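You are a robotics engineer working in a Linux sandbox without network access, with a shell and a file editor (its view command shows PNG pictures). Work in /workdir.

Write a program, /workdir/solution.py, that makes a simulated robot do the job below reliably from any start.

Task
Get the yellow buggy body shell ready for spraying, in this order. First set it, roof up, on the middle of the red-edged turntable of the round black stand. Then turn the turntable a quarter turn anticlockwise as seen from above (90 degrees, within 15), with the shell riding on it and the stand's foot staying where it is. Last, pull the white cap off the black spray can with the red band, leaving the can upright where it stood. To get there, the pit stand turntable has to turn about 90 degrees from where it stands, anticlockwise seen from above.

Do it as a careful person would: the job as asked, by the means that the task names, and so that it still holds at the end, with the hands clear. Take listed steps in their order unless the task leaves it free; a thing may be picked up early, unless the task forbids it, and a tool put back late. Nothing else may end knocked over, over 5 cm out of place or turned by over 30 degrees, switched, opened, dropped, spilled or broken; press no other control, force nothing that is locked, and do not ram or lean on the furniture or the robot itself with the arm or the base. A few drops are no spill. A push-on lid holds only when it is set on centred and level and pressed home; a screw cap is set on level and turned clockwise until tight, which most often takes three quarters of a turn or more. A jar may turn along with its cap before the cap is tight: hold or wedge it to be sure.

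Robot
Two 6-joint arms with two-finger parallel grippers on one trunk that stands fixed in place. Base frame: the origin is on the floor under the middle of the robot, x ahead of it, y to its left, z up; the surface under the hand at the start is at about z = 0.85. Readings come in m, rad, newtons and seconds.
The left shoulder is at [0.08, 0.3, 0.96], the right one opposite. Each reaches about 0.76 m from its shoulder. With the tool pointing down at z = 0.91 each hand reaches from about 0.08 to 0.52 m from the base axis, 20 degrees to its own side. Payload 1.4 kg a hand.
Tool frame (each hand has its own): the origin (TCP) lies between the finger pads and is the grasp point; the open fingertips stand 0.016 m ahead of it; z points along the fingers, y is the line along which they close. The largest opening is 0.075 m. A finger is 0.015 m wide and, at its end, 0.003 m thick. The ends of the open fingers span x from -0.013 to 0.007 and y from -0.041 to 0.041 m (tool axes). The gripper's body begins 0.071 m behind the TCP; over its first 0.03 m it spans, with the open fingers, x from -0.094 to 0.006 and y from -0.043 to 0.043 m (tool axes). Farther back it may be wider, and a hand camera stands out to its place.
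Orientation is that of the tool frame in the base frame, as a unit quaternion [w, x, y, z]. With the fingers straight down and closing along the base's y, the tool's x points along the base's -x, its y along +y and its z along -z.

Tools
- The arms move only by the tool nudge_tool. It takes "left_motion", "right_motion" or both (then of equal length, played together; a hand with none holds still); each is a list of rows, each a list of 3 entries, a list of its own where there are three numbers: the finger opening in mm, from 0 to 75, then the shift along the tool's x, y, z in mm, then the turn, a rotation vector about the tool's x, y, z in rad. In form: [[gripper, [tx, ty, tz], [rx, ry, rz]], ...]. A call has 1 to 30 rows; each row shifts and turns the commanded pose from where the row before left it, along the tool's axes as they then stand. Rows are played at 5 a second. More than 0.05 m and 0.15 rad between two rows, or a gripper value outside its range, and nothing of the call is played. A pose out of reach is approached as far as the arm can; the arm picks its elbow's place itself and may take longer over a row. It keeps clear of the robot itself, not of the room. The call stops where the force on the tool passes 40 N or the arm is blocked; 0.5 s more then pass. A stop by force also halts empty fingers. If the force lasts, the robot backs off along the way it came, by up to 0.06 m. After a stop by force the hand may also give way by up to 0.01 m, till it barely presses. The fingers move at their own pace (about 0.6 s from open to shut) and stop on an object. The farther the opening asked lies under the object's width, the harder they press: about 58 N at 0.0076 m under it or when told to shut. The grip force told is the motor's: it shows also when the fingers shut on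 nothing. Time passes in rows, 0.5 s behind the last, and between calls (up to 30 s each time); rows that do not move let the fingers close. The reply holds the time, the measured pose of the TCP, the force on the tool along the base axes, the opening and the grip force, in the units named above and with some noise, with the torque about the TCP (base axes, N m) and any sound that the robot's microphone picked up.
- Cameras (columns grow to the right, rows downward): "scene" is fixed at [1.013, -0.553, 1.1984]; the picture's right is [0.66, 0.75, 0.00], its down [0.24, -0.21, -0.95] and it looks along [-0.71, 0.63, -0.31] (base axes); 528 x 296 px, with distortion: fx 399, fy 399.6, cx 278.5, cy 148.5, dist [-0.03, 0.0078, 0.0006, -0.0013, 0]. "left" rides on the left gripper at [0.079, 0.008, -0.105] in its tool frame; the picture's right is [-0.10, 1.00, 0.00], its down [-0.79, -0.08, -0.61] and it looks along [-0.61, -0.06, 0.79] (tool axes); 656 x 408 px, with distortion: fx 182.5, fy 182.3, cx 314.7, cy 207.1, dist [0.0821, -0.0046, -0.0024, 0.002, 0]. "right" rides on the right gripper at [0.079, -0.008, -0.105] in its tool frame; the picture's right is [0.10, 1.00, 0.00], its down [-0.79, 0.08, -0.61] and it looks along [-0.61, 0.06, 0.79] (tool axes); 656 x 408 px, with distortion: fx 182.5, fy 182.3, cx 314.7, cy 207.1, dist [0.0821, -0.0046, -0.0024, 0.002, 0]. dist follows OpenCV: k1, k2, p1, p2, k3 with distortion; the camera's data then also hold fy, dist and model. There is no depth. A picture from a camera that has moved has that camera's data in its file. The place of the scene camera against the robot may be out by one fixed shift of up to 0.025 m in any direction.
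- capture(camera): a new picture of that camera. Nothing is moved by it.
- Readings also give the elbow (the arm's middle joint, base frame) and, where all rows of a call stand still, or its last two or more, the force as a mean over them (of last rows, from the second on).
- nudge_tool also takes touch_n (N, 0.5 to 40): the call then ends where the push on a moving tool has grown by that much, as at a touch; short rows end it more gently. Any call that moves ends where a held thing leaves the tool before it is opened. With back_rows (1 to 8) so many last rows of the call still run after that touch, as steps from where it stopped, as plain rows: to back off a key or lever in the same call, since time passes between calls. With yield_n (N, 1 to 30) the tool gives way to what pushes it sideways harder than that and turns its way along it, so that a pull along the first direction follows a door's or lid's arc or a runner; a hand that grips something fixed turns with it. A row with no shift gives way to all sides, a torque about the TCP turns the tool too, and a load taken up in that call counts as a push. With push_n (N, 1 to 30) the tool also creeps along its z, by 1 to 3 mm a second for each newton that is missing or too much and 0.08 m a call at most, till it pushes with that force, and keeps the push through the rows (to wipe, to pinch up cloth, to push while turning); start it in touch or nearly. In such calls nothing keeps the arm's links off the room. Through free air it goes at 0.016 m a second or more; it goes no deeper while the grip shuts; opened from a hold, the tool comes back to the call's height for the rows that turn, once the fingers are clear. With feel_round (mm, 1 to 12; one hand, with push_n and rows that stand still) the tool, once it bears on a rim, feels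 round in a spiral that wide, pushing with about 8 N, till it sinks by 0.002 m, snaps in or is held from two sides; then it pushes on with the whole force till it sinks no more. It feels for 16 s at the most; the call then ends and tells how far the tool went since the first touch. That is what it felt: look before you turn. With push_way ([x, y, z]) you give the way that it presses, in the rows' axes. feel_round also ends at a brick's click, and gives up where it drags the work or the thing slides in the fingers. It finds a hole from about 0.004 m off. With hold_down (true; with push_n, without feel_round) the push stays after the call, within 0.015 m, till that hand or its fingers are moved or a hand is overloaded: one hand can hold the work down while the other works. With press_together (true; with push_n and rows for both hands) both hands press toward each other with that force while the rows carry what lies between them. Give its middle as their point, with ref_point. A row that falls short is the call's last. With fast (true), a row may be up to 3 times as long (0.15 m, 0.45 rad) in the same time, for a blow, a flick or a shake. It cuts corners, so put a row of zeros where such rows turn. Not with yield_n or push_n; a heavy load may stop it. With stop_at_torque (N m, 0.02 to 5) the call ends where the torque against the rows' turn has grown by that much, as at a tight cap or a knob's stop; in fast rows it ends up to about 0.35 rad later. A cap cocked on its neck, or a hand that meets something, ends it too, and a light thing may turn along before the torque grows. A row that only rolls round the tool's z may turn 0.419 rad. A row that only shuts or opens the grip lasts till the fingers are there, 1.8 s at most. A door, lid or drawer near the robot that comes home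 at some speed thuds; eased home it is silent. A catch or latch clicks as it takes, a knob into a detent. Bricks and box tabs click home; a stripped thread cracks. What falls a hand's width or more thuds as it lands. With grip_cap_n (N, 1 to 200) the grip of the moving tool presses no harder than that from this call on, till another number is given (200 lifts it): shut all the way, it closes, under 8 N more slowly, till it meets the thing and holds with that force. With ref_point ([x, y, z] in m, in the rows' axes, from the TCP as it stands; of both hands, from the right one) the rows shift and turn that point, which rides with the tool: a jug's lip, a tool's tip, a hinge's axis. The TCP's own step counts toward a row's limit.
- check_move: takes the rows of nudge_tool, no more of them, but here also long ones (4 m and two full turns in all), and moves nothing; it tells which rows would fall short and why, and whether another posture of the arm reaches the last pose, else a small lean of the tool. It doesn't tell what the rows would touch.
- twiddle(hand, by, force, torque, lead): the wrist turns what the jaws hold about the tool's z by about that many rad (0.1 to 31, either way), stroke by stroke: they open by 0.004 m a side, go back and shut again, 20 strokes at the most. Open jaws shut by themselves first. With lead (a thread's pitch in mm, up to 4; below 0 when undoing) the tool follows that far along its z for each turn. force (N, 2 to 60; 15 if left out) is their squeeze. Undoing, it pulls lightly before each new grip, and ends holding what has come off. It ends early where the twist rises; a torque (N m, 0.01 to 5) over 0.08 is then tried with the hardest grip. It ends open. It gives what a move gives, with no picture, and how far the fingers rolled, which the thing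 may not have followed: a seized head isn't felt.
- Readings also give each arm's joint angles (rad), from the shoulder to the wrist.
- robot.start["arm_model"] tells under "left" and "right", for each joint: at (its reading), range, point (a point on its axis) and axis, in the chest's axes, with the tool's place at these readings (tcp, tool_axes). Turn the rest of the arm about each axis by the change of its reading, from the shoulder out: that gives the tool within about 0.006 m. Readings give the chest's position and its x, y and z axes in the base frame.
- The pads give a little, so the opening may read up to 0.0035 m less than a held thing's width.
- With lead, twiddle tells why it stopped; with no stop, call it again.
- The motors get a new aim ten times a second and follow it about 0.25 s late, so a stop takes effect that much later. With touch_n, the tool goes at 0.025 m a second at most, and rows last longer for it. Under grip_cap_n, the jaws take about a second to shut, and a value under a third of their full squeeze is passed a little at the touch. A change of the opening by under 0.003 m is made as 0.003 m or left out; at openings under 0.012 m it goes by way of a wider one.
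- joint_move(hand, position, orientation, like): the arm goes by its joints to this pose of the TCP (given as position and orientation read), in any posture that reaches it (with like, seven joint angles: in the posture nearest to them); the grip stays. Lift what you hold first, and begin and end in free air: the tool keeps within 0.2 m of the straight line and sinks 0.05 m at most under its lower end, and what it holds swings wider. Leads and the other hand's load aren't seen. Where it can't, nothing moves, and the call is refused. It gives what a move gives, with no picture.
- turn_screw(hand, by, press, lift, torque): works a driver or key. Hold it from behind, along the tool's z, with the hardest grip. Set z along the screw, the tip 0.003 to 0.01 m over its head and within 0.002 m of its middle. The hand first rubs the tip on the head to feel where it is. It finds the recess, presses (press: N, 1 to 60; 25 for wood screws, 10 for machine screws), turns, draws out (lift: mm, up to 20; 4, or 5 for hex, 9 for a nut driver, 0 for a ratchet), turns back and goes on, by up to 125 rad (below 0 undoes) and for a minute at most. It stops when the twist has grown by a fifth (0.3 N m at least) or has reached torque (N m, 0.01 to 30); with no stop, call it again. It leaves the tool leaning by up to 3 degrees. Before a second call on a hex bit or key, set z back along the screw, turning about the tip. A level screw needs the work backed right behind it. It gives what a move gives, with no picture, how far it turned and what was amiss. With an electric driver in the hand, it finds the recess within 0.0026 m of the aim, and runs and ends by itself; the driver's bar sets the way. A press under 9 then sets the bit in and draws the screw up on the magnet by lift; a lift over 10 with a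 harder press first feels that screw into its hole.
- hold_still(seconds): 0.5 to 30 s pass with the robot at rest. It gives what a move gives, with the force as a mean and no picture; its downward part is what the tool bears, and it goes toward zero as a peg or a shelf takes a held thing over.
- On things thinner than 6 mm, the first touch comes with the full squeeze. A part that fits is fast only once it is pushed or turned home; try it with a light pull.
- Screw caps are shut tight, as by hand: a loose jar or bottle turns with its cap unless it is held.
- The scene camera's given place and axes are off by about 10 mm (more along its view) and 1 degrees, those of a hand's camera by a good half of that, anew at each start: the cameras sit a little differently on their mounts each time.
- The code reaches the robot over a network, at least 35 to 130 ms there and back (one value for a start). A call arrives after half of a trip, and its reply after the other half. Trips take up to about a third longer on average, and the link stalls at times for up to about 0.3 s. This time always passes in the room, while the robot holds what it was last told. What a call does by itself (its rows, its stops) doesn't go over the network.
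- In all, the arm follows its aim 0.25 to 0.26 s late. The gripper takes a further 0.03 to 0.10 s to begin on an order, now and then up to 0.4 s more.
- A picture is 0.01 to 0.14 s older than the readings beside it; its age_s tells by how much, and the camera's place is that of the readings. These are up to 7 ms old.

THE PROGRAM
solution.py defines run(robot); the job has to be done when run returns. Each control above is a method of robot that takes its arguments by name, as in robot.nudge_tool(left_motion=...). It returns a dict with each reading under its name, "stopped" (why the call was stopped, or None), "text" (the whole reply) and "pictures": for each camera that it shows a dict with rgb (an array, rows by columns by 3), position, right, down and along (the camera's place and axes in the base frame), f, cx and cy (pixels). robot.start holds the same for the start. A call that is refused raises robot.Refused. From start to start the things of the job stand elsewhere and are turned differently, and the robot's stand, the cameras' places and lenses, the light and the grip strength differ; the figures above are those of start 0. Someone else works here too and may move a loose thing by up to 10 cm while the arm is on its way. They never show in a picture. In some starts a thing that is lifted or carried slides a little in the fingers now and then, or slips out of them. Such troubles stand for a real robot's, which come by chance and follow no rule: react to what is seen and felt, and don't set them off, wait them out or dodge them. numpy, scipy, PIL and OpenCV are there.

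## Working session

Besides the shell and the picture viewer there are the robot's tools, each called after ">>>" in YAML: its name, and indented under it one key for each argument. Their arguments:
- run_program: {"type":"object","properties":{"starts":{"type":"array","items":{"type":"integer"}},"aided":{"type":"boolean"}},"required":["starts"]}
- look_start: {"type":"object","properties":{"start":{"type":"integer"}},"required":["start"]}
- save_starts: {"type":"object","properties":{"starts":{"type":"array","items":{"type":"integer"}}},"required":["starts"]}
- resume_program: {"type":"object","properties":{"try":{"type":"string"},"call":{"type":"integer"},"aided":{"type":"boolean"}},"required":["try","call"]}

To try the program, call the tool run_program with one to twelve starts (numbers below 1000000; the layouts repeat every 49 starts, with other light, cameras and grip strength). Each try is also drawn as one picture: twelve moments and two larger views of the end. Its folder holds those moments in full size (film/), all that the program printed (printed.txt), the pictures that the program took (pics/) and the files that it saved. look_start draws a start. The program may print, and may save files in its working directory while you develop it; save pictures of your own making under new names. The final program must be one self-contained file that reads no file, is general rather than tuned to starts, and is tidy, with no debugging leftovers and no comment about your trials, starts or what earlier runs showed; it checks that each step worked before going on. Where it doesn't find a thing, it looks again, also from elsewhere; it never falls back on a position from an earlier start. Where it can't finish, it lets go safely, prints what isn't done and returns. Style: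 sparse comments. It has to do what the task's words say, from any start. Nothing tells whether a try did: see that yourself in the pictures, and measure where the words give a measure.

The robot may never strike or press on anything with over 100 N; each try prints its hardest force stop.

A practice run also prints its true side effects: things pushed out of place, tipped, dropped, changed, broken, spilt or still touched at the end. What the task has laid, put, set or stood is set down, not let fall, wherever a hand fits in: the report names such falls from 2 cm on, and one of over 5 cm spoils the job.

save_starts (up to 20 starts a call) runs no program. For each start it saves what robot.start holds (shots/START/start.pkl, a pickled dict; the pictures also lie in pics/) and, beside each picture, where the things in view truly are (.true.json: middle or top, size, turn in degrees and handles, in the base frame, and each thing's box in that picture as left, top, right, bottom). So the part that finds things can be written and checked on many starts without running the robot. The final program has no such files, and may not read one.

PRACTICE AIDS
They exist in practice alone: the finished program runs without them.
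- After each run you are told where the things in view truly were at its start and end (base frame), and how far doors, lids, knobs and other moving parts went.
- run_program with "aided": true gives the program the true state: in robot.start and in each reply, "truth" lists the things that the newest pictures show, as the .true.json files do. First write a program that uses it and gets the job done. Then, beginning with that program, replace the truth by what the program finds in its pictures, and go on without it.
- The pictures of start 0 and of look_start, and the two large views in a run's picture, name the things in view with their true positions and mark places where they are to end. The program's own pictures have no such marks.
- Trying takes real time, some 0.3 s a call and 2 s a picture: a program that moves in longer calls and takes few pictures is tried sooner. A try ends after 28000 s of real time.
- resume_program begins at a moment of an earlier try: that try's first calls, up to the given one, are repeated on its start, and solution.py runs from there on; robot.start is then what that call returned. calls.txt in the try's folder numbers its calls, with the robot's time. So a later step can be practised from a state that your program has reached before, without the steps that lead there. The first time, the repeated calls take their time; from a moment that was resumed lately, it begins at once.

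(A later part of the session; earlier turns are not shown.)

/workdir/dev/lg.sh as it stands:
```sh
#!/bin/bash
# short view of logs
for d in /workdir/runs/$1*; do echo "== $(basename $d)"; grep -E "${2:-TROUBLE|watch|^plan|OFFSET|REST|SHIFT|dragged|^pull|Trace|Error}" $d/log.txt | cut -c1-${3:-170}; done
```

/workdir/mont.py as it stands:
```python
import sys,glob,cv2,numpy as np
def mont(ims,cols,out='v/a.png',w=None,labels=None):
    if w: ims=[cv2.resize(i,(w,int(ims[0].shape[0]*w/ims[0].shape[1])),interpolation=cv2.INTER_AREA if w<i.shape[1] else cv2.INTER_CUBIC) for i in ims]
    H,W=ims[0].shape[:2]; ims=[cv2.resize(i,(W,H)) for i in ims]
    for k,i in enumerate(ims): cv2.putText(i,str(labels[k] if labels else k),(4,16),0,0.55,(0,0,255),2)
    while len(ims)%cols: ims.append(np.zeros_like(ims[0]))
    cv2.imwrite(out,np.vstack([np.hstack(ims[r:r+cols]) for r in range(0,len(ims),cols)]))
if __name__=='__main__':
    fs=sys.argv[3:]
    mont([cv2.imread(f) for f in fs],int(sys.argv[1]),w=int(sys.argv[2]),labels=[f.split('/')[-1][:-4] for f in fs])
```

View /workdir/runs/042_start1055/film.png

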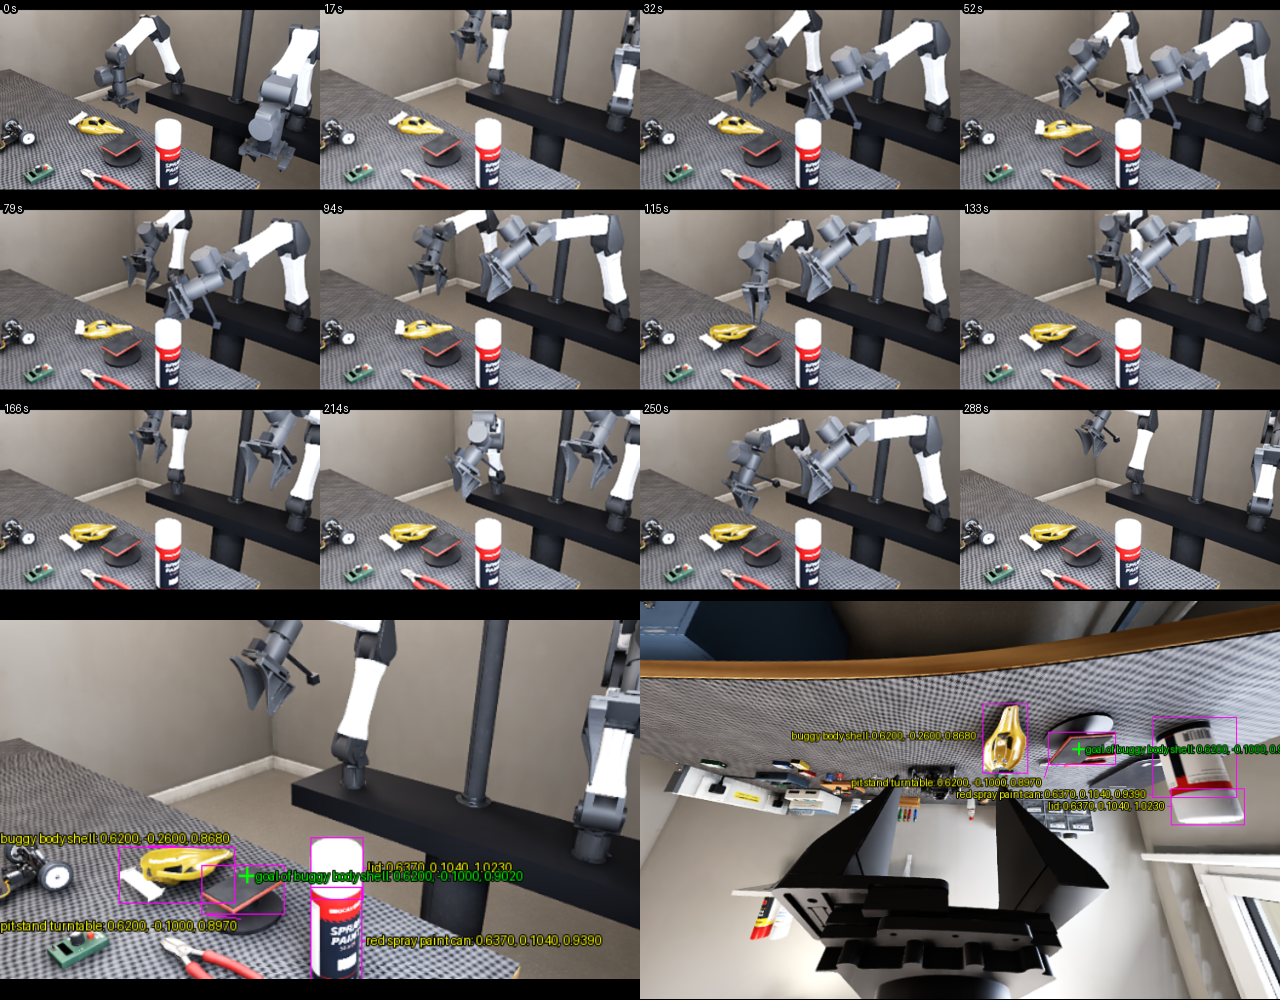

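```bash
cd /workdir && dev/lg.sh 042 'pinched|watch|TROUBLE' 150 | sed -E 's/lead \[[^]]*\]//; s/\[\[.*\]\]//' | cut -c1-150
```

```text
== 042_start1007
pinched dz -3.8 right t 52.3 p [ 0.4888 -0.2835  0.8887]  F [-0.3  0.7  0.8] op 0.0452 
  watch op 0.0432 share 0.72  stand [-0.1  0.1] miss [-1.1  4.3 -2.1] [2.9 0.2 1.2] 
== 042_start1013
pinched dz -5.3 right t 50.6 p [ 0.5447 -0.2742  0.8872]  F [-1.5  0.4  0.3] op 0.0461 
  watch op 0.0434 share 0.55  stand [ 0.5 -0.3] miss [-12.2   7.2  -2.1] [-0.6  0.5  0.9] 
  watch op 0.0434 share 0.58  stand [ 0.7 -0.2] miss [ 5.   1.6 -1.9] [-0.3 -0.2  0.3] 
  watch op 0.0434 share 0.62  stand [ 0.2 -0.6] miss [-14.9   6.2  -2.6] [-0.8  1.   0.5] 
== 042_start1019
pinched dz -2.4 right t 68.0 p [ 0.411  -0.3725  0.8901]  F [-0.1  0.1  0.5] op 0.0452 
TROUBLE a move was stopped: stopped in row 6 (right hand): the held thing left the tool; the commanded pose is now the measured one
pinched dz -3.1 right t 115.1 p [ 0.4012 -0.3739  0.8894]  F [0.3 0.3 0.9] op 0.0446 
  watch op 0.0446 share 0.93  stand [-0.1  0.2] miss [-1.   3.4 -1.5] [-0.6 -0.4  0.4] 
== 042_start1025
pinched dz -4.6 right t 52.9 p [ 0.5359 -0.3391  0.8879]  F [-1.7  0.2  1.2] op 0.044 
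  watch op 0.0437 share 0.6  stand [ 1.2 -0.7] miss [-0.5 -1.1 -0.6] [ 0.2 -0.9  0.3] 
== 042_start1031
pinched dz -3.1 right t 48.2 p [ 0.5497 -0.159   0.8894]  F [-0.5 -1.5  2.8] op 0.0451 
  watch op 0.0451 share 0.69  stand [0.1 0.2] miss [-2.2  3.4 -0.3] [ 0.8 -0.1  1. ] 
== 042_start1037
pinched dz -1.8 right t 52.9 p [ 0.6379 -0.3031  0.8907]  F [ 2.7 -0.7  2.9] op 0.0483 
pinched dz -2.7 right t 94.7 p [ 0.6033 -0.3155  0.8898]  F [-2.2  0.1  0.6] op 0.0437 
  watch op 0.0437 share 0.72  stand [0.4 0.6] miss [-2.1  5.  -1.1] [-0.4  0.5  0.7] 
== 042_start1043
pinched dz 2.8 right t 47.6 p [ 0.6731 -0.3133  0.8953]  F [8.1 1.4 2.2] op 0.0417 
pinched dz -3.7 right t 91.0 p [ 0.6141 -0.2832  0.8888]  F [-2.1 -0.2  0.9] op 0.0447 
  watch op 0.0445 share 0.77  stand [0.7 0.9] miss [-3.3  3.1  1.8] [1.3 0.2 0.3] 
== 042_start1049
pinched dz -5.0 right t 51.1 p [ 0.5736 -0.4196  0.8875]  F [-3.3  1.6  0.8] op 0.0447 
  watch op 0.0444 share 0.72  stand [-0.3  0.3] miss [-1.3 -2.   0.5] [-0.2  0.   0.4] 
== 042_start1055
pinched dz -3.2 right t 46.6 p [ 0.5628 -0.3156  0.8893]  F [1.3 0.3 1.3] op 0.0455 
TROUBLE a move was stopped: stopped in row 10 (right hand): the held thing left the tool; the commanded pose is now the measured one
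pinched dz -4.1 right t 108.6 p [ 0.5652 -0.2752  0.8884]  F [-3.1  0.3  0. ] op 0.0447 
TROUBLE a move was stopped: stopped in row 16 (right hand): the held thing left the tool; the commanded pose is now the measured one
TROUBLE the shell is no longer where it was seen
TROUBLE the shell is no longer where it was seen
== 042_start1061
pinched dz -1.5 right t 52.0 p [ 0.4958 -0.439   0.891 ]  F [-2.4  2.1 -0.6] op 0.0455 
  watch op 0.0455 share 0.55  stand [-0.3  0.4] miss [ 1.9 -6.6  1.3] [-0.3  0.3 -1.5] 
== 042_start1067
pinched dz -5.0 right t 43.3 p [ 0.5659 -0.2354  0.8875]  F [-0.8 -0.8  2.3] op 0.0468 
pinched dz -2.2 right t 83.4 p [ 0.5791 -0.2601  0.8903]  F [-1.4  0.2  1.2] op 0.0428 
  watch op 0.0428 share 0.89  stand [0.4 0.6] miss [-0.7  2.1 -0.9] [-0.9  0.   0.1] 
== 042_start1073
pinched dz -4.3 right t 48.1 p [ 0.5698 -0.2995  0.8882]  F [-1.4 -1.   0.1] op 0.0441 
  watch op 0.0441 share 0.68  stand [-0.1 -0.2] miss [-3.8 -5.8  0.2] [-1.   0.7 -0.2] 
  watch op 0.0441 share 0.69  stand [-0.2 -0.2] miss [-0.5 -3.3  0.2] [ 0.2  0.3 -0.5] 
```

```bash
cd /workdir && cat dev/plan.py
```

```text
OPEN, HOVER, QUARTER = 0.075, 0.04, np.pi / 2
ARM_SPACE = 0.03  # the robot keeps its arms about this much farther apart than they need
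ASIDE = [(0.04, 0), (0.04, 0.05), (0.09, 0.02), (0.09, 0.1), (0.03, 0.16), (0.15, 0.08), (0.15, 0.2), (0.22, 0.16)]


def leg(arm, A, B):
    """Poses from A to B: on the straight line if that is within reach, or else joint by joint."""
    path = spaced(A, B, 0.025, 0.1)
    least = min(0, arm.room(A), arm.room(B))
    if min(map(arm.room, path)) < least - 1e-6:
        a, b = arm.joints(A), arm.joints(B)
        path = [shifted(arm.kin.tool(a + (b - a) * u), arm.shift) for u in np.linspace(0, 1, 2 * len(path) + 1)[1:-1]] + [B]
    return path


def route(bench, arm, goal, load=None, space=0.025):
    """The shortest of some ways to the goal that keeps the arm and its load (name, pose in the hand) clear."""
    start, other = arm.pose(), arm.other.balls(arm.other.pose(), arm.other.opening())
    length = lambda A, B: np.dot(apart(A, B), [1, 0.08])
    random = np.random.default_rng(0)

    def gap(T):
        balls = arm.balls(T, arm.opening())
        if load:
            balls = np.vstack([balls, outline(load[0], T @ load[1])])
        return min(bench.gap(balls, **({load[0]: None} if load else {})), ball_gap(balls, other) - ARM_SPACE)

    def clearance(A, B):
        worst = 0
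        for T in leg(arm, A, B):
            wanted = min(space, *(g + 0.25 * length(T, E) for E, g in ends))
            worst = min(worst, gap(T) - wanted, T[2, 3] + 0.02 - min(start[2, 3], goal[2, 3]))
            if worst <= best:
                break
        return worst

    def stops(E, spread):
        inward = -rotz(arm.outward(E[:3, 3]))[:, 0]
        poses = [backed(E, 0.08)] + [shifted(E, up * UP + back * inward) for up, back in ASIDE]
        if spread:
            poses += [shifted(arm.kin.tool(q), arm.shift) for q in random.normal(arm.joints(E), spread, (120, 7))]
        poses = [T for T in poses if arm.room(T) > 0.02 and T[2, 3] >= E[2, 3] - 0.005]
        return [(0, E)] + [(clearance(E, T), T) for T in poses]

    ends = [(start, gap(start) - 0.003), (goal, max(gap(goal), 0) - 0.003)]
    best, path = -0.012, None
    for spread in (0, 0.25, 0.45):
        ways = product(stops(start, spread), stops(goal, spread))
        for (a, A), (b, B) in sorted(ways, key=lambda v: length(start, v[0][1]) + length(v[0][1], v[1][1]) + length(v[1][1], goal)):
            worst = min(a, b, clearance(A, B)) if min(a, b) > best else best
            if worst > best:
                best, path = worst, leg(arm, start, A) + leg(arm, A, B) + leg(arm, B, goal)
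            if best >= 0:
                break
        if best > -0.005:
            break
    if path is None:
        raise Failed(f"the {arm.side} arm finds no free way")
    return path


def vantages(bench, arm, names, heading=None, tilt=0.7, busy=()):
    """Poses from which the hand's camera has the whole of these things in view, best first; busy are balls to keep clear of."""
    P = np.vstack([apply(bench.things[name], OUTLINES[name]) for name in names])
    centre, hidden = (P.max(0) + P.min(0)) / 2, cv2.dilate(arm.hidden(OPEN), np.ones((21, 21)))
    outward, mat = arm.outward(centre), CELLS[::10, ::10][bench.bare[::10, ::10]]
    other = np.vstack([arm.other.balls(arm.other.pose(), OPEN), *busy])
    found = []
    for side, lean, dip in product(np.radians(range(-60, 61, 20)), (0.3, 0.5, 0.7, 0.9, 1.1), (0.2, 0.3, 0.4, 0.5)):
        T = aim(np.zeros(3), lean, outward + side)
        for far in (0.2, 0.225, 0.25, 0.28, 0.32, 0.37, 0.43):
            V = shifted(T, centre - far * aim(centre, lean + dip, outward + side)[:3, 2] - apply(T, arm.mount[:3, 3]))
            px = arm.lens.project(P, V @ arm.mount)
            if not arm.lens.inside(px, 16).all() or sample(hidden, px).mean() > 0.03 or arm.room(V) < 0.1:
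                continue
            balls, eye = arm.balls(V, OPEN), apply(V, arm.mount[:3, 3])
            lines = np.vstack([strung([*eye, 0], [*p, 0], 0.03) for p in P[::5]])
            if min(bench.gap(balls), ball_gap(balls, other) - ARM_SPACE) > 0.035 and eye[2] > TABLE + 0.11:
                blocked = bench.things_gap(lines, **dict.fromkeys(names)) < 0.005
                off = abs(side if heading is None else wrap(outward + side - heading))
                near = mat[np.linalg.norm(mat - eye, axis=1) < min(2.8 * (eye[2] - TABLE), 0.36)]
                area = arm.lens.inside(arm.lens.project(near, V @ arm.mount)).sum() * (10 * CELL) ** 2
                from_behind = max(-unit((eye - centre)[:2]) @ bench.things["shell"][:2, 0], 0) ** 4 if "shell" in names else 0
                cost = far + 0.06 * off + 0.05 * abs(lean - tilt) + 0.15 * blocked + 6 * max(0.02 - area, 0) + 0.08 * from_behind
                found.append((cost + 0.05 * bench.whim() + 2 * bench.doubt * max(TABLE + 0.17 - eye[2], 0), V))
                break
    return [V for _, V in sorted(found, key=lambda t: t[0])]


# The shut fingers where they cross the turntable's edge: distance ahead of the TCP and half thickness.
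BLADE = np.array([[0.0125, 0.0015], [0.01, 0.002], [0.007, 0.0025], [0.004, 0.003], [0.001, 0.004], [-0.005, 0.006]])
PUSH_Z = TABLE + 0.046


def pushing(P, corner, way, tilt, heading, slack=0.0):
    """Pose of the shut hand that touches the turntable P by a corner, so as to turn it this way round."""
    long_side = corner[0] * corner[1] * way < 0
    a = np.arctan2(corner[1], corner[0]) + yaw(P) - way * np.radians(np.arange(0, 45, 0.5))
    ahead = rotz(heading)[:, 0]
    tcp = P[:3, 3] * [1, 1, 0] + UP * PUSH_Z - BLADE[0, 0] * ahead
    tcp = tcp + ((0.058 if long_side else 0.0605) + slack) * np.column_stack([np.cos(a), np.sin(a), 0 * a])
    free = (from_plate(apply(inv(P), tcp[:, None] + BLADE[:, :1] * ahead)) - BLADE[:, 1]).min(1) >= min(slack, 0.007) - 0.0005
    return aim(tcp[free.argmax()], tilt, heading) if free.any() else None


def plan_push(bench, arm, P, S, angle, short_side=8.0, least=-0.003):
    """Cost and poses of the best push that turns the turntable P, with the shell S on it, by this angle."""
    way, riding = np.sign(angle), inv(P) @ S
    stages = [P @ frame(rotz(a)) for a in np.linspace(0, angle, int(abs(angle) / 0.27) + 2)]
    headings = arm.outward(P[:3, 3]) + np.radians(np.arange(-75, 76, 15))
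    swerve = abs(headings[:, None] - headings)
    swerve = np.where(swerve < 0.3, 0.3 * swerve, np.inf)
    best = (np.inf, None)
    for corner, tilt in product(product([-PLATE[0], PLATE[0]], [-PLATE[1], PLATE[1]]), (0.75, 0.9, 1.05)):
        handicap = 0 if corner[0] * corner[1] * way < 0 else short_side
        if from_shell(apply(inv(riding), [[*corner, PAD_Z]]))[0] < least + 0.005 or handicap >= best[0]:
            continue

        def price(T, Q, reach=0.02):
            if T is None or arm.room(T) < reach:
                return np.inf
            balls = arm.balls(T, 0)
            gap = bench.gap(balls, stand=None, foot=Q, shell=None)
            graze = (from_shell(apply(inv(Q @ riding), balls[:, :3])) - balls[:, 3]).min()
            return np.exp(2 - min(gap, graze) / 0.004) + 0.1 / (1 + 10 * arm.room(T)) if gap > 0.002 and graze > least else np.inf

        entry = [pushing(P, corner, way, tilt, h, 0.01) for h in headings]
        total = np.array([price(T, P) + (0 if T is None else price(raised(T, HOVER), P, 0)) for T in entry])
        total += handicap + 40 * max(tilt - 0.85, 0) ** 2
        paths = [[T] for T in entry]
        for k, Q in enumerate(stages):
            turning = total + (swerve if k else np.where(swerve == 0, 0, np.inf))
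            total, before = turning.min(1), turning.argmin(1)
            poses = [pushing(Q, corner, way, tilt, h) if t < best[0] else None for h, t in zip(headings, total)]
            total = total + [price(T, Q) for T in poses]
            paths = [paths[i] + [T] for i, T in zip(before, poses)]
        leave = [pushing(Q, corner, way, tilt, h, 0.01) if t < best[0] else None for h, t in zip(headings, total)]
        total = total + [price(T, Q) + (0 if T is None else price(raised(T, HOVER), Q, 0)) for T in leave]
        if total.min() < best[0]:
            best = (total.min(), paths[total.argmin()] + [leave[total.argmin()]])
    return best


GRIP_PLACE, DRAG_PLACE, BALANCE = -0.012, -0.018, 0.011
ALIGNING = 0.1  # shutting fingers turn the lying shell into line with them by about this much at most
HOLD_TILTS = (0.15, 0.25, 0.35, 0.45, 0.55, 0.65, 0.75, 0.85, 0.92, 0.98, 1.04, 1.09, 1.15, 1.2)


def margin(bench, arm, path, **changes):
    """The less of the open hand's clearance and of its reach to spare, along these poses."""
    room = min(map(arm.room, path))
    return room if room < 0 else min(0.1 * room, *(bench.gap(arm.balls(T, OPEN), **changes) for T in path))


def descent(G, height=HOVER):
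    return [raised(G, height), raised(G, height / 2), G]


def shell_holds(bench, arm, S, place=GRIP_PLACE, skew=0.0, roll=0.0, steepest=1.2):
    """The holds by the cabin that the hand can take on the shell where it lies."""
    cabin = frame(rot([roll, 0, 0]), [place, 0, 0.0425 + 0.012 * abs(roll)])
    holds = [cabin @ aim(np.zeros(3), tilt, end + skew) for tilt in HOLD_TILTS if tilt <= steepest for end in (0, np.pi)]
    return [H for H in holds if margin(bench, arm, [S @ T for T in descent(H)], shell=None if skew or roll else S) > 0.004]


def sweep(S, P, angle):
    """Where the shell S passes while the turntable P turns by this angle, and a little more."""
    turns = np.linspace(-0.1 * np.sign(angle), angle + 0.12 * np.sign(angle), 24)
    return np.vstack([outline("shell", P @ frame(rotz(a)) @ inv(P) @ S) for a in turns])


def resting_places(bench, arm, P, angle):
    """Poses for the shell on the turntable P from which it can be turned by this angle, each with a cost.

    The hollow shell stands on its rim and is heavy at the tail, so it has to lie across the pad and a little forward.
    """
    places = []
    for a in np.radians(np.add.outer([0, 180], np.arange(40, 141, 10)).ravel()):
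        S = P @ lying([0, 0, a], PAD_Z) @ frame(p=[BALANCE, 0, 0])
        gap = bench.things_gap(sweep(S, P, angle), shell=None, stand=None)
        if gap > 0.008:
            slant = 10 * max(abs(np.cos(a)) - 0.3, 0) ** 2
            places.append((slant + np.exp(3 - gap / 0.004) + plan_push(bench, arm, P, S, angle, np.inf, 0.002)[0], S))
    return [(cost, S) for cost, S in places if np.isfinite(cost)]


def plan_carry(bench, arm, S, places):
    """The hold on the shell and its pose on the turntable, or None if no one hold serves for both places."""
    best = (np.inf, None)
    for H, (cost, D) in product(shell_holds(bench, arm, S), places):
        cost += 3 * (tilt_of(H) - 0.7) ** 2 + 0.2 * abs(wrap(yaw(D) - yaw(S))) + 0.5 * bench.whim()
        if cost < best[0]:
            path = [arm.reaching(T, most) for T, most in zip(descent(D @ H), (0.15, 0.12, 0.09))]
            spare, pitch = margin(bench, arm, path, shell=D), np.mean([tilt_of(T) - tilt_of(H) for T in path])
            cost += 0.15 / min(arm.room(S @ H), arm.room(path[2])) + 100 * pitch + np.exp(2 - spare / 0.003) if spare > 0.004 else np.inf
            best = min(best, (cost, (H, D)), key=lambda t: t[0])
    return best[1]


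def plan_drag(bench, arm, S, places):
    """Hand poses that pinch the shell, askew if need be, and slide it over bare mat to where it can be carried from."""
    depth, pivot = bench.free_depth("shell"), frame(p=[DRAG_PLACE, 0, 0])
    is_free = lambda path: all(depth(apply(T, OUTLINES["shell"])).min() > 0.004 for T in path)
    slant = lambda M: abs(np.sin(yaw(M) - arm.outward(M[:3, 3])))
    ends = [lying([S[0, 3] + dx, S[1, 3] + dy, yaw(S) + np.radians(turn)], TABLE)
            for dx, dy, turn in product(np.arange(-0.14, 0.03, 0.02), np.arange(-0.06, 0.07, 0.02), range(-90, 91, 15))]
    ends = [M for M in ends if slant(M) < 0.72 and is_free([M])]
    ends.sort(key=lambda M: across(M, S) + 0.01 * apart(M, S)[1] + 0.1 * slant(M) + 2 * max(across(M, frame(p=arm.kin.base)) - 0.55, 0))
    served = {}
    for skew, roll in sorted(product(np.radians(range(-40, 41, 10)), (0, -0.15, 0.15, -0.3, 0.3)), key=lambda g: g[0] ** 2 + 12 * g[1] ** 2):
        A = S @ pivot @ frame(rotz(np.clip(skew, -ALIGNING, ALIGNING))) @ inv(pivot)
        holds = [inv(A) @ S @ H for H in shell_holds(bench, arm, S, DRAG_PLACE, skew, roll, 0.92) if arm.room(S @ H) > 0.08]
        if not holds or not is_free(spaced(S, A, 0.01, 0.1)):
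            continue
        for k, M in enumerate(ends[:150]):
            via = frame(A[:3, :3], M[:3, 3])
            path = spaced(A, via, 0.015, 0.15) + spaced(via, M, 0.015, 0.15)
            if served.get(k, True) and is_free(path):
                spare = lambda H: margin(bench, arm, descent(M @ H) + [T @ H for T in path], shell=None)
                H = max(holds, key=spare)
                if spare(H) > 0.004:
                    served[k] = plan_carry(bench, arm, M, places)
                    if served[k]:
                        return [T @ H for T in (A, via, M)]
    return None


def plan_shell(bench, right, left):
    """A plan to carry the shell to the turntable and None, or None and one to slide it first; None if there is neither."""
    S, P = bench.things["shell"], bench.things["stand"]
    for pusher in (right, left):
        places = resting_places(bench, pusher, P, QUARTER)
        carry = plan_carry(bench, right, S, places)
        drag = plan_drag(bench, right, S, places) if places and not carry and S[2, 3] == TABLE else None
        if carry or drag:
            return carry, drag
    return None


def turning_room(bench, right, left, D, angle):
    """Balls that fill the room needed to turn the turntable, with the shell at D, by this angle."""
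    P = bench.things["stand"]
    for arm in (right, left):
        path = plan_push(bench, arm, P, D, angle)[1]
        if path:
            return np.vstack([sweep(D, P, angle)] + [arm.balls(T, 0) for T in path])
    return None


BODY_HOLD, CAP_HOLD, STANDOFF = 0.112, 0.181, 0.08


def approach(G):
    return [backed(G, STANDOFF), backed(G, STANDOFF / 2), G]


def can_holds(bench, arm, C, *others):
    """Nearly level holds on the can's body that also serve at its other places, each with its margin."""
    found = []
    for a in np.radians(range(-80, 31, 8)):
        for tilt in (1.55, 1.47, 1.39):
            H = backed(aim(UP * BODY_HOLD, tilt, arm.outward(C[:3, 3]) + a), 0.003)
            spare = min(margin(bench, arm, approach(T @ H) + [raised(T @ H, 0.02)], can=None) for T in (C, *others))
            if spare > 0.008:
                found.append((min(spare, 0.05 * (tilt - 1.2)), H))
                break
    return found


def plan_uncap(bench, left, right, C, home, steepest=1.5):
    """Holds on the can at C, on its body for the left hand and on its cap for the right; or None."""
    if right.room(aim(C[:3, 3] + UP * CAP_HOLD, steepest, right.outward(C[:3, 3]))) < 0.1:
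        return None
    bodies = [(m, G, left.balls(C @ G, OPEN)) for m, G in can_holds(bench, left, C, home)]
    best = (np.inf, None)
    for tilt, a in product(np.arange(0.9, steepest + 0.01, 0.1), np.radians(range(-30, 61, 10))):
        H = aim(UP * CAP_HOLD, tilt, right.outward(C[:3, 3]) + a)
        path = approach(C @ H) + [raised(C @ H, 0.04)]
        spare = margin(bench, right, path, can=None)
        if spare > 0.006:
            balls = np.vstack([right.balls(T, OPEN) for T in path[1:3]])
            for m, G, holder in bodies:
                gap = ball_gap(balls, holder)
                cost = 4 * max(tilt - 1, 0) ** 2 + sum(np.exp(1 - g / 0.008) for g in (gap, spare, m)) + 0.7 * bench.whim()
                best = min(best, (cost if gap > 0.004 else np.inf, (G, H)), key=lambda t: t[0])
    return best[1]


def can_shifts(bench, C):
    """Places near the can, nearest first, that it can be moved to over bare mat."""
    depth = bench.free_depth("can")
    steps = np.arange(-0.135, 0.136, 0.015)
    for d in sorted(product(steps, steps, [0]), key=np.linalg.norm)[1:]:
        M = shifted(C, d)
        path = spaced(C, M, 0.01, 1)
        if all(depth(T[None, :3, 3])[0] > CAN_RADIUS + 0.004 for T in path) and bench.things_gap(outline("can", M), can=None) > 0.03:
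            yield M


CAP_DOWN_TILT = 0.95


def plan_cap_place(bench, arm, height, busy):
    """The hand's pose that sets the cap, held at this height over its rim, on the nearest roomy patch of mat."""
    spots = CELLS[::8, ::8].reshape(-1, 3)
    free, front = bench.free_depth(), MAT_X[bench.bare.any(1)].min(initial=1)
    depth = free(spots)
    cost = np.linalg.norm((spots - arm.pose()[:3, 3])[:, :2], axis=1) - 6 * np.minimum(depth, 0.075)
    for i in np.argsort(cost):
        if depth[i] > CAN_RADIUS + 0.012:
            for a in (0, -0.35, 0.35, -0.7, 0.7):
                T = aim(spots[i] + UP * height, CAP_DOWN_TILT, arm.outward(spots[i]) + a)
                behind = T[:3, 3] - np.outer(np.arange(0.04, 0.17, 0.02), unit(T[:3, 2] * [1, 1, 0]))
                on_mat = behind[behind[:, 0] > front + 0.03]
                if (free(on_mat) > 0.02).all() and min(map(arm.room, descent(T, 0.07))) > 0.1:
                    balls = np.vstack([arm.balls(U, OPEN) for U in descent(T, 0.07)] + [outline("cap", frame(p=spots[i]))])
                    if min(bench.things_gap(balls), ball_gap(balls, busy) - ARM_SPACE) > 0.03:
                        return T
    raise Failed("no free place for the cap")
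```

```bash
cd /workdir && cat dev/bench.py dev/body.py; cat dev/probe12.py; cat dev/dry.sh
```

```text
WALL_SPACE, SILL_SPACE, SILL_Z = 0.21, 0.14, 1.07
CAP_HEIGHT = CAP_Z[1] - CAP_Z[0]
WING_POINTS = np.array(list(product(np.linspace(-0.1035, -0.077, 5), np.linspace(-0.0435, 0.0435, 15), (0.026, 0.035, 0.043))))
SHELL_TREE = cKDTree(np.vstack([SKIN.reshape(-1, 3), WING_POINTS]))
OUTLINES = {
    "shell": np.vstack([SKIN[0, ::3, ::24].reshape(-1, 3), SKIN[1, ::6, 12], WING_POINTS[WING_POINTS[:, 2] != 0.035][::3], *WING[1:]]),
    "stand": np.vstack([circle(FOOT_RADIUS, 0, 16)[0], rectangle(PLATE, PAD_Z, [-1, 0, 1])[0]]),
    "can": np.vstack([circle(CAN_RADIUS, z, 12)[0] for z in np.linspace(0, CAP_Z[1], 6)]),
    "cap": np.vstack([circle(CAN_RADIUS, z, 16)[0] for z in (0, CAP_HEIGHT)])}


def beyond(*overshoots):
    """Signed distance from a solid, given how far points lie beyond each of its bounds."""
    d = np.array(overshoots)
    return np.sqrt((np.maximum(d, 0) ** 2).sum(0)) + np.minimum(d.max(0), 0)


def from_post(P, radius, top):
    return beyond(np.hypot(P[..., 0], P[..., 1]) - radius, P[..., 2] - top)


def from_plate(P):
    return beyond(abs(P[..., 0]) - PLATE[0], abs(P[..., 1]) - PLATE[1], abs(P[..., 2] - PAD_Z + 0.005) - 0.005)


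def from_foot(P):
    return np.minimum(from_post(P, FOOT_RADIUS, 0.012), from_post(P, 0.022, PLATE_Z[0]))


def from_stand(P):
    return np.minimum(from_foot(P), from_plate(P))


def from_shell(P):
    d = beyond(abs(P[:, 0]) - 0.104, abs(P[:, 1]) - 0.05, abs(P[:, 2] - 0.023) - 0.023)
    near = d < 0.045
    d[near] = SHELL_TREE.query(P[near])[0]
    return d


SHAPES = {"shell": from_shell, "stand": from_stand, "foot": from_foot,
          "can": partial(from_post, radius=CAN_RADIUS, top=CAP_Z[1]), "cap": partial(from_post, radius=CAN_RADIUS, top=CAP_HEIGHT)}


def outline(name, T):
    P = apply(T, OUTLINES[name])
    return np.column_stack([P, np.zeros(len(P))])


def ball_gap(A, B):
    return (cdist(A[:, :3], B[:, :3]) - A[:, 3:] - B[:, 3]).min()


class Bench:
    """What is known of the bench: the poses of the things on it and where its mat lies bare."""

    def __init__(self):
        self.things, self.eyes = {}, {}
        self.bare = np.zeros(CELLS.shape[:2], bool)
        self.left_end = 0.3
        self.doubt, self.random = 0, np.random.default_rng(0)

    def whim(self):
        """A random cost that makes plans come out differently after a failure."""
        return self.doubt * self.random.random()

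    def changed(self, **changes):
        """A bench like this one, with other poses for some things, or None to leave them out."""
        other = copy(self)
        other.things = {name: T for name, T in {**self.things, **changes}.items() if T is not None}
        return other

    def note(self, sight, keep=True):
        if sight.levelled:
            self.left_end = MAT_Y[sight.bare.any(0)].max(initial=self.left_end)
            self.bare |= keep & (sight.bare > 0)

    def footprint(self, name, margin, shadow=False):
        """Cells of the mat under a thing, with a margin; and those that it hid from the last look at it."""
        P = apply(self.things[name], OUTLINES[name])
        if shadow:
            eye = self.eyes[name]
            P = np.vstack([P, P + (P - eye) * np.minimum((P[:, 2:] - TABLE) / np.maximum(eye[2] - P[:, 2:], 1e-3), 0.4)])
        mask = cv2.fillConvexPoly(np.zeros(self.bare.shape, np.uint8), cv2.convexHull(on_map(P).round().astype(np.int32)), 1)
        return cv2.distanceTransform(1 - mask, cv2.DIST_L2, 3) * CELL <= margin

    def free_depth(self, *lifted):
        """Gives a function for how deep points lie within free mat; the places of the lifted things count as free."""
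        free = self.bare.copy()
        for name in lifted:
            free |= self.footprint(name, 0.016, shadow=name == "shell")
        for name in self.things.keys() - set(lifted):
            free &= ~self.footprint(name, 0)
        free = cv2.morphologyEx(free.astype(np.uint8), cv2.MORPH_CLOSE, np.ones((3, 3)))
        depth = cv2.distanceTransform(np.pad(free[1:-1, 1:-1], 1), cv2.DIST_L2, 3) * CELL
        return lambda P: sample(depth, on_map(P))

    def things_gap(self, balls, **changes):
        """Least distance of the balls from the things."""
        return min([(SHAPES[name](apply(inv(T), balls[:, :3])) - balls[:, 3]).min()
                    for name, T in self.changed(**changes).things.items()], default=1.0)

    def gap(self, balls, **changes):
        """The same with the bench top, and with the wall and the window's sill beyond the bench's left end."""
        y, z = self.left_end - balls[:, 1], balls[:, 2]
        bounds = np.min([z - TABLE, y + WALL_SPACE, beyond(y + SILL_SPACE, SILL_Z - z)], axis=0)
        return min((bounds - balls[:, 3]).min(), self.things_gap(balls, **changes))
def strung(a, b, gap):
    a, b = np.array(a, float), np.array(b, float)
    return a + (b - a) * np.linspace(0, 1, int(np.ceil(np.linalg.norm((b - a)[:3]) / gap)) + 1)[:, None]


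def beads(*corners, gap=6):
    """Balls (x, y, z, radius, given in mm) along a line through these corners."""
    return np.vstack([strung(a, b, gap) for a, b in zip(corners, corners[1:])]) / 1000


FINGER_BALLS = np.vstack([
    beads((-6, 1, 12, 1), (0, 1, 16, 1), (5, 1, 15, 1), (3, 4, -11, 4), gap=4),
    beads((3, 4, -11, 4), (0, 16, -50, 7)), beads((0, 3, -11, 3), (2, 4, -52, 4), gap=10),
    beads((-6, 1, 12, 1), (-37, 3, -23, 3), gap=4), beads((-37, 3, -23, 3), (-58, 4, -42, 4), (-88, 5, -53, 5)),
    beads((-14, 5, -14, 5), (-26, 10, -48, 11), gap=10)])
BODY_BALLS = np.vstack([beads((-2, y, -69, 10), (-84, y, -69, 10), gap=14) for y in (-38, -13, 13, 38)]
                       + [beads((-44, 0, -95, 31), (-44, 0, -175, 31), gap=20), beads((-82, -12, -88, 14), (-82, 12, -88, 14), gap=12),
                          beads((-15, 0, -124, 6), (80, 0, -117, 9), gap=12), beads((84, -8, -112, 15), (84, 8, -112, 15), gap=16)])


def moved(T, balls):
    return np.column_stack([apply(T, balls[:, :3]), balls[:, 3]])


def hand_balls(T, opening):
    finger = FINGER_BALLS + [0, opening / 2, 0, 0]
    return moved(T, np.vstack([finger, finger * [1, -1, 1, 1], BODY_BALLS]))


def arm_balls(joints):
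    _, elbow, pitch, wrist = joints
    motor = wrist + 0.065 * unit(wrist - pitch)
    u = np.linspace(0, 1, 7)[:, None]
    return np.column_stack([np.vstack([elbow + (pitch - elbow) * u, pitch + (motor - pitch) * u]), np.full(14, 0.04)])
_travel = Job.travel
_DROPPED = []
def _dropping(self, arm, goal):
    if self.loads.get(arm.side, [0])[0] == 'shell' and not _DROPPED:
        _DROPPED.append(1)
        rng = np.random.default_rng(int(1e4 * abs(self.robot.start['right_force'][0]) + 1e3 * abs(self.robot.start['left_force'][1])))
        d = rng.uniform(0.025, 0.085); A = arm.pose()
        _travel(self, arm, between(A, raised(goal, 0.01), max(1 - d / across(A, goal), 0.1)))
        arm.fingers(60); arm.push_on(raised(arm.pose(), 0.03)); arm.fingers(0)
        _note_truth(self.robot.capture(camera='scene')); print('dropped at', round(d, 3), _tr('shell'), _tr('stand'))
        raise Failed('test drop')
    return _travel(self, arm, goal)
Job.travel = _dropping
def run(robot):
    job = Job(robot)
    try:
        job.attempt(job.survey); job.attempt(job.set_shell)
    except Failed as e: print('FAILED', e)
#!/bin/bash
cd /workdir; export OMP_NUM_THREADS=1
python3 dev/dry.py $1 $2 $(seq 0 2 48) > /tmp/dry_a.txt 2>&1 & python3 dev/dry.py $1 $2 $(seq 1 2 47) > /tmp/dry_b.txt 2>&1; wait
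cat /tmp/dry_a.txt /tmp/dry_b.txt | sort -n | sed 's/np.float64//g' > /tmp/dry_$1_$2.txt; grep -E "FAILED|room|gap|TROUBLE|Error|line" /tmp/dry_$1_$2.txt | cut -c1-330; echo "$(grep -c ' ok ' /tmp/dry_$1_$2.txt) ok"
```

```bash
cd /workdir && cat dev/dry.py; cat dev/base.py
```

```text
"""Dry run of the whole job with perfect sight: finds plans and routes that fail. usage: dry.py SEED MOVE STARTS"""
exec(open('dev/base.py').read())
import traceback
LOG=[]
def say(*a): LOG.append(' '.join(map(str,a)))
def st(*a): pass
dbg_spot=dbg_watch=dbg_offset=dbg_push=dbg_can=lambda *a:None
def dbg_dump(job): pass
exec(open('dev/job.py').read().replace("print('TROUBLE', trouble)","pass"))
class Rob(Fake):
    class Refused(Exception): pass
class S_:
    levelled=True
    def __init__(s,arm): s.pose=arm.pose()@arm.mount; s.view=arm.lens
    def cover(s,*a): pass
    def project(s,P): return s.view.project(P,s.pose)
    def shows(s,px,m=3): return s.view.inside(px,m)
track_shell=lambda sight,S,**k:(S,1.)
fit_stand=lambda sight,T,*a,**k:(T,np.array([[20,20],[15,15]]))
fit_plate=lambda sight,T,*a,**k:(T,.9,100)
tail_offset=lambda *a:0
track_can=lambda sight,C,capped=True:C
CUR={}
def put(arm,T):
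    x,y,z,w=Rotation.from_matrix(T[:3,:3]).as_quat(); arm.latest[arm.side+'_orientation']=[w,x,y,z]; arm.latest[arm.side+'_position']=T[:3,3].copy()
def send(self,commands,step=.02,turn=.08,rest=0,**o):
    job=CUR['job']; poses=[self.command]
    for T in commands: poses+=spaced(poses[-1],T,max(step,.012),turn)
    who=[f.name for f in traceback.extract_stack() if f.filename=='<string>' and f.name in Job.__dict__][-2:]
    for T in poses[1:]:
        put(self,T); room=self.kin.solve(T)[1]
        if room<CUR['room'][0]: CUR['room']=(round(room,3),self.side,who,[f.lineno for f in traceback.extract_stack() if f.filename=='<string>' and f.name in Job.__dict__][-1],T[:3,3].round(3),round(np.degrees(tilt_of(T))))
        if 'travel' in who or 'survey' in who:
            b=self.balls(self.pose(),self.opening()); load=job.loads.get(self.side)
            g=min(CUR['B'].changed(**job.things).gap(b,**({load[0]:None} if load else {})),ball_gap(b,self.other.balls(self.other.pose(),self.other.opening())))
            if g<CUR['gap'][0]: CUR['gap']=(round(g,3),self.side,who)
    self.command=poses[-1]; CUR['t']+=.2*(len(poses)+rest)+.5; self.latest['stopped']=None; self.latest['text']=''
    w=self.grip/1000
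    if w==0:
        if 'pinch_shell' in who: w=.044
        elif 'take' in who: w=.064
        elif self.opening()<.07: w=self.opening()
    self.latest[self.side+'_opening']=w
Arm.send=send
def look(self,arm,calibrate=False): CUR['looks']+=1; rebare(self); return S_(arm)
def rebare(job):
    B=CUR['B']; b=job.bench; b.left_end=B.left_end
    if CUR['looks']<=2 or True:
        t=B.changed(**job.things); t.eyes={**B.eyes,**b.eyes}; m=CUR['mat'].copy()
        for n in t.things:
            if n!='cap' and n not in [l[0] for l in job.loads.values()]: m&=~t.footprint(n,.006,True)
        b.bare|=m
Job.look=look
def spot(self,sight,name):
    T=self.things.get(name,CUR['B'].things[name])
    if not sight.shows(sight.project(apply(T,OUTLINES[name]))).mean()>.8: return False
    self.things[name]=T; self.bench.eyes[name]=sight.pose[:3,3]; return True
Job.spot=spot
Bench.note=lambda *a,**k:None
def pop_cap(self):
    self.cap_off=True; self.right.send([raised(self.right.command,.02)])
Job.pop_cap=pop_cap
def layout(i,seed,move):
    rng=np.random.default_rng(seed*1000+i); B,_,_=world(i); s=B.things['stand'][:3,3]
    X,Y=CELLS[...,0]-s[0],CELLS[...,1]-s[1]; rect=lambda x0,x1,y0,y1:(X>x0)&(X<x1)&(Y>y0)&(Y<y1)
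    mat=rect(-.175,.3,-.65,.39)&~rect(.135,1,-.5,-.27)&~rect(.09,.16,-.04,.15)&~rect(.13,1,.17,1)&~rect(.18,1,-.14,-.085)
    moved=''
    for name in ([] if move=='-' else [rng.choice(move.split(','))]):
        for _ in range(200):
            a=rng.uniform(0,2*np.pi); d=rng.uniform(.03,.1)*np.array([np.cos(a),np.sin(a),0]); T=shifted(B.things[name],d)@frame(rotz(rng.normal(0,.2)))
            if name=='can': T=frame(p=T[:3,3])
            o=outline(name,T); o2=np.vstack([o,*[o+[*e,0,0] for e in .01*SIDES]])
            if sample(mat.astype(np.uint8),on_map(o2[:,:3])).all() and B.things_gap(o,**{name:None})>.02: B.things[name]=T; moved=f'{name}{(d[:2]*100).round()}'; break
    return B,mat,rng,moved
def dry(i,seed,move):
    B,mat,rng,moved=layout(i,seed,move); del LOG[:]
    job=Job(Rob(i)); CUR.update(job=job,B=B,mat=mat,room=(9,),gap=(9,),t=0,looks=0); job.left.latest['time_s']=0
    for A in (job.left,job.right):
        A.dbg=(0,0); A.offsets=np.zeros(7); A.shift=np.zeros(3); T0=A.pose(); A.offsets=rng.normal(0,1,7)*READING_SPREAD[:7]; A.shift=np.array([*(T0-A.pose())[:2,3],rng.normal(-.001,.002)])
    t=time.time(); res='ok'
    try:
        for step in (job.survey,job.set_shell,job.turn_plate,job.pull_cap,job.restore_can,job.review):
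            job.attempt(step,2)
        job.park(job.left); job.park(job.right)
    except Failed as e: res=f'FAILED {step.__name__}: {e} @'+'/'.join(f.name for f in traceback.extract_tb(e.__traceback__)[3:])
    notes=[l[:60] for l in LOG if l.startswith(('TROUBLE','SHIFT','plan None'))]
    print(i,moved,res,f'{CUR["t"]:.0f}s cpu {time.time()-t:.0f}',*(['room',CUR['room']] if CUR['room'][0]<.0 else []),*(['gap',CUR['gap']] if CUR['gap'][0]<.003 else []),notes or '',flush=True)
    return job
if __name__=='__main__':
    for i in ([int(a) for a in sys.argv[3:]]): dry(i,int(sys.argv[1]),sys.argv[2])
import re,sys,pickle,json,glob,os,time
import numpy as np, cv2
from copy import copy
from functools import partial, cached_property
from itertools import product
from scipy.spatial.distance import cdist
from scipy.ndimage import gaussian_filter1d, binary_fill_holes
from scipy.spatial import cKDTree
sys.path.insert(0,'/workdir')
from mont import mont
for _f in ["kin","cam","weave","edges","hand","body","things","arm","bench","plan"]: exec(open(f'/workdir/dev/{_f}.py').read())
np.set_printoptions(precision=4,suppress=True,linewidth=200)
def start(i): return pickle.load(open(f'/workdir/shots/{i}/start.pkl','rb'))
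def things(i):
    T={}
    for c in ['scene','left','right']:
        for t in json.load(open(f'/workdir/shots/{i}/pics/000_{c}.true.json'))['things']: T.setdefault(t['name'],t)
    return T
def loadpic(f):
    d=json.load(open(f[:-4]+'.json')); d['rgb']=cv2.imread(f)[...,::-1].copy(); return d
def top(v,c,half=0.15,res=0.0005,z=0.85,pose=None):
    g=np.arange(-half,half,res); Y,X=np.meshgrid(c[1]-g,c[0]-g)
    return sample(v.rgb,v.project(np.dstack([X,Y,0*X+z]),pose))[...,::-1].copy()
def pose_of(r, side):
    w, x, y, z = r[side + "_orientation"]
    return frame(Rotation.from_quat([x, y, z, w]).as_matrix(), r[side + "_position"])
def nominal(side):
    s=1 if side=='left' else -1
    return frame(Rotation.from_matrix(np.array([[-0.098*s,-0.7872,-0.6088],[0.9952,-0.0775*s,-0.0605*s],[0,-0.6118,0.791]])).as_matrix(),[0.079,0.008*s,-0.105])
def things(i):
    T={}
    for c in ['scene','left','right']:
        for t in json.load(open(f'/workdir/shots/{i}/pics/000_{c}.true.json'))['things']: T.setdefault(t['name'],t)
    T.setdefault('pit stand',{'centre':T['pit stand top']['top']})
    return T
def overlay(v,sets,size=(520,400),pad=24,gamma=0.7,focus=None):
    q=np.vstack(sets) if focus is None else focus; q=q[v.inside(q,-30)]; c=(q.max(0)+q.min(0))/2; s=min(np.array(size)/(np.ptp(q,axis=0)+pad)); h=np.array(size)/2
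    im=cv2.warpAffine((255*(v.rgb[...,::-1]/255.)**gamma).astype(np.uint8),np.array([[s,0,h[0]-s*c[0]],[0,s,h[1]-s*c[1]]]),size,flags=cv2.INTER_CUBIC)
    for k,px in enumerate(sets):
        for u in (px-c)*s+h: cv2.circle(im,tuple(int(round(a)) for a in u),1,[(0,255,0),(255,255,0),(255,0,255),(0,255,255),(255,0,0)][k%5],-1)
    return im[::-1,::-1].copy()
class Fake:
    def __init__(s,i): s.start=start(i)
def world(i):
    r=Fake(i); latest=dict(r.start); L=Arm(r,'left',latest); R=Arm(r,'right',latest); L.other,R.other=R,L
    for A in (L,R): A.offsets=np.zeros(7); A.shift=np.zeros(3); A.clues=[]
    t=things(i); B=Bench(); st=t['pit stand']['centre']
    B.things['stand']=lying([*st[:2],0],TABLE); B.things['can']=lying([*t['red spray paint can']['centre'][:2],0],TABLE)
    B.things['shell']=lying([*t['buggy body shell']['centre'][:2],np.radians(t['buggy body shell']['yaw']-90)],TABLE); B.left_end=st[1]+.39
    X,Y=CELLS[...,0]-st[0],CELLS[...,1]-st[1]
    rect=lambda x0,x1,y0,y1:(X>x0)&(X<x1)&(Y>y0)&(Y<y1)
    B.bare=rect(-.175,.3,-.65,.39)&~rect(.135,1,-.5,-.27)&~rect(.09,.16,-.04,.15)&~rect(.13,1,.17,1)&~rect(.18,1,-.14,-.085)
    for n in B.things: B.eyes[n]=B.things[n][:3,3]+[-.18,0,.2]; B.bare&=~B.footprint(n,.006,True)
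    for A in (L,R): A.latest[A.side+'_position']=[.33,A.kin.base[1],1.11]
    return B,L,R
def sights(run):
    d=glob.glob(f'/workdir/runs/{run}*')[0]; Z=pickle.load(open(d+'/sights.pkl','rb'))
    fs=[f for f in sorted(glob.glob(d+'/pics/*.png')) if 'scene' not in f and not os.path.basename(f).startswith('000')]
    class L:
        def __len__(s): return len(Z)
        def __getitem__(s,k):
            z=Z[k]; v=View(loadpic(fs[k])); si=Sight(v,z['pose'],cv2.dilate(paint(v,hand_parts(z['opening']),z['mount']),np.ones((7,7))),z['levelled']); si.z=z; return si
    return L()
def whole(si,sets=(),gamma=0.75):
    im=(255*(si.view.rgb[...,::-1]/255.)**gamma).astype(np.uint8).copy()
    for k,px in enumerate(sets):
        for u in px: cv2.circle(im,tuple(int(round(a)) for a in u),1,[(0,255,0),(255,255,0),(255,0,255),(0,255,255),(255,0,0)][k%5],-1)
    return im[::-1,::-1].copy()
def true_pose(si,name):
    t=si.z['truth']
    if name=='shell': t=t['buggy body shell']; return lying([*t['centre'][:2],np.radians(t['yaw']-90)],t['centre'][2]-.022)
    if name=='can': t=t['red spray paint can']; return lying([*t['centre'][:2],0],t['centre'][2]-.089)
    t=t['pit stand turntable']; return lying([*t['centre'][:2],np.radians(t['now'])],TABLE)
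def replay(run,i,upto=None):
    B,L,R=world(i); B.bare[:]=False; B.left_end=.3; Z=sights(run)
    for k in range(upto or len(Z)):
        si=Z[k]; B.note(si,keep=si.z['side']=='right')
    return B,L,R
def barepic(B,extra=()):
    im=np.dstack([B.bare*120]*3).astype(np.uint8)
    for n,T in B.things.items(): im[...,2][B.footprint(n,0)]=255
    for P in extra:
        for p in P: cv2.circle(im,(int((p[1]-MAT_Y[0])/CELL),int((p[0]-MAT_X[0])/CELL)),1,(0,255,0),-1)
    return im[::-1,::-1].copy()
def restore(run,tag):
    d=glob.glob(f'/workdir/runs/{run}*')[0]; z=pickle.load(open(f'{d}/dump_{tag}.pkl','rb')); B,L,R=world(int(d.split('start')[1])%49)
    B.__dict__.update(z['bench']); L.latest.update(z['latest'])
    for A in (L,R): A.__dict__.update(z[A.side])
    return B,L,R,z
def load_item(o):
    run,k,f,z=o; v=View(loadpic(f)); si=Sight(v,z['pose'],cv2.dilate(paint(v,hand_parts(z['opening']),z['mount']),np.ones((7,7))),z['levelled']); si.z=z; return si
```

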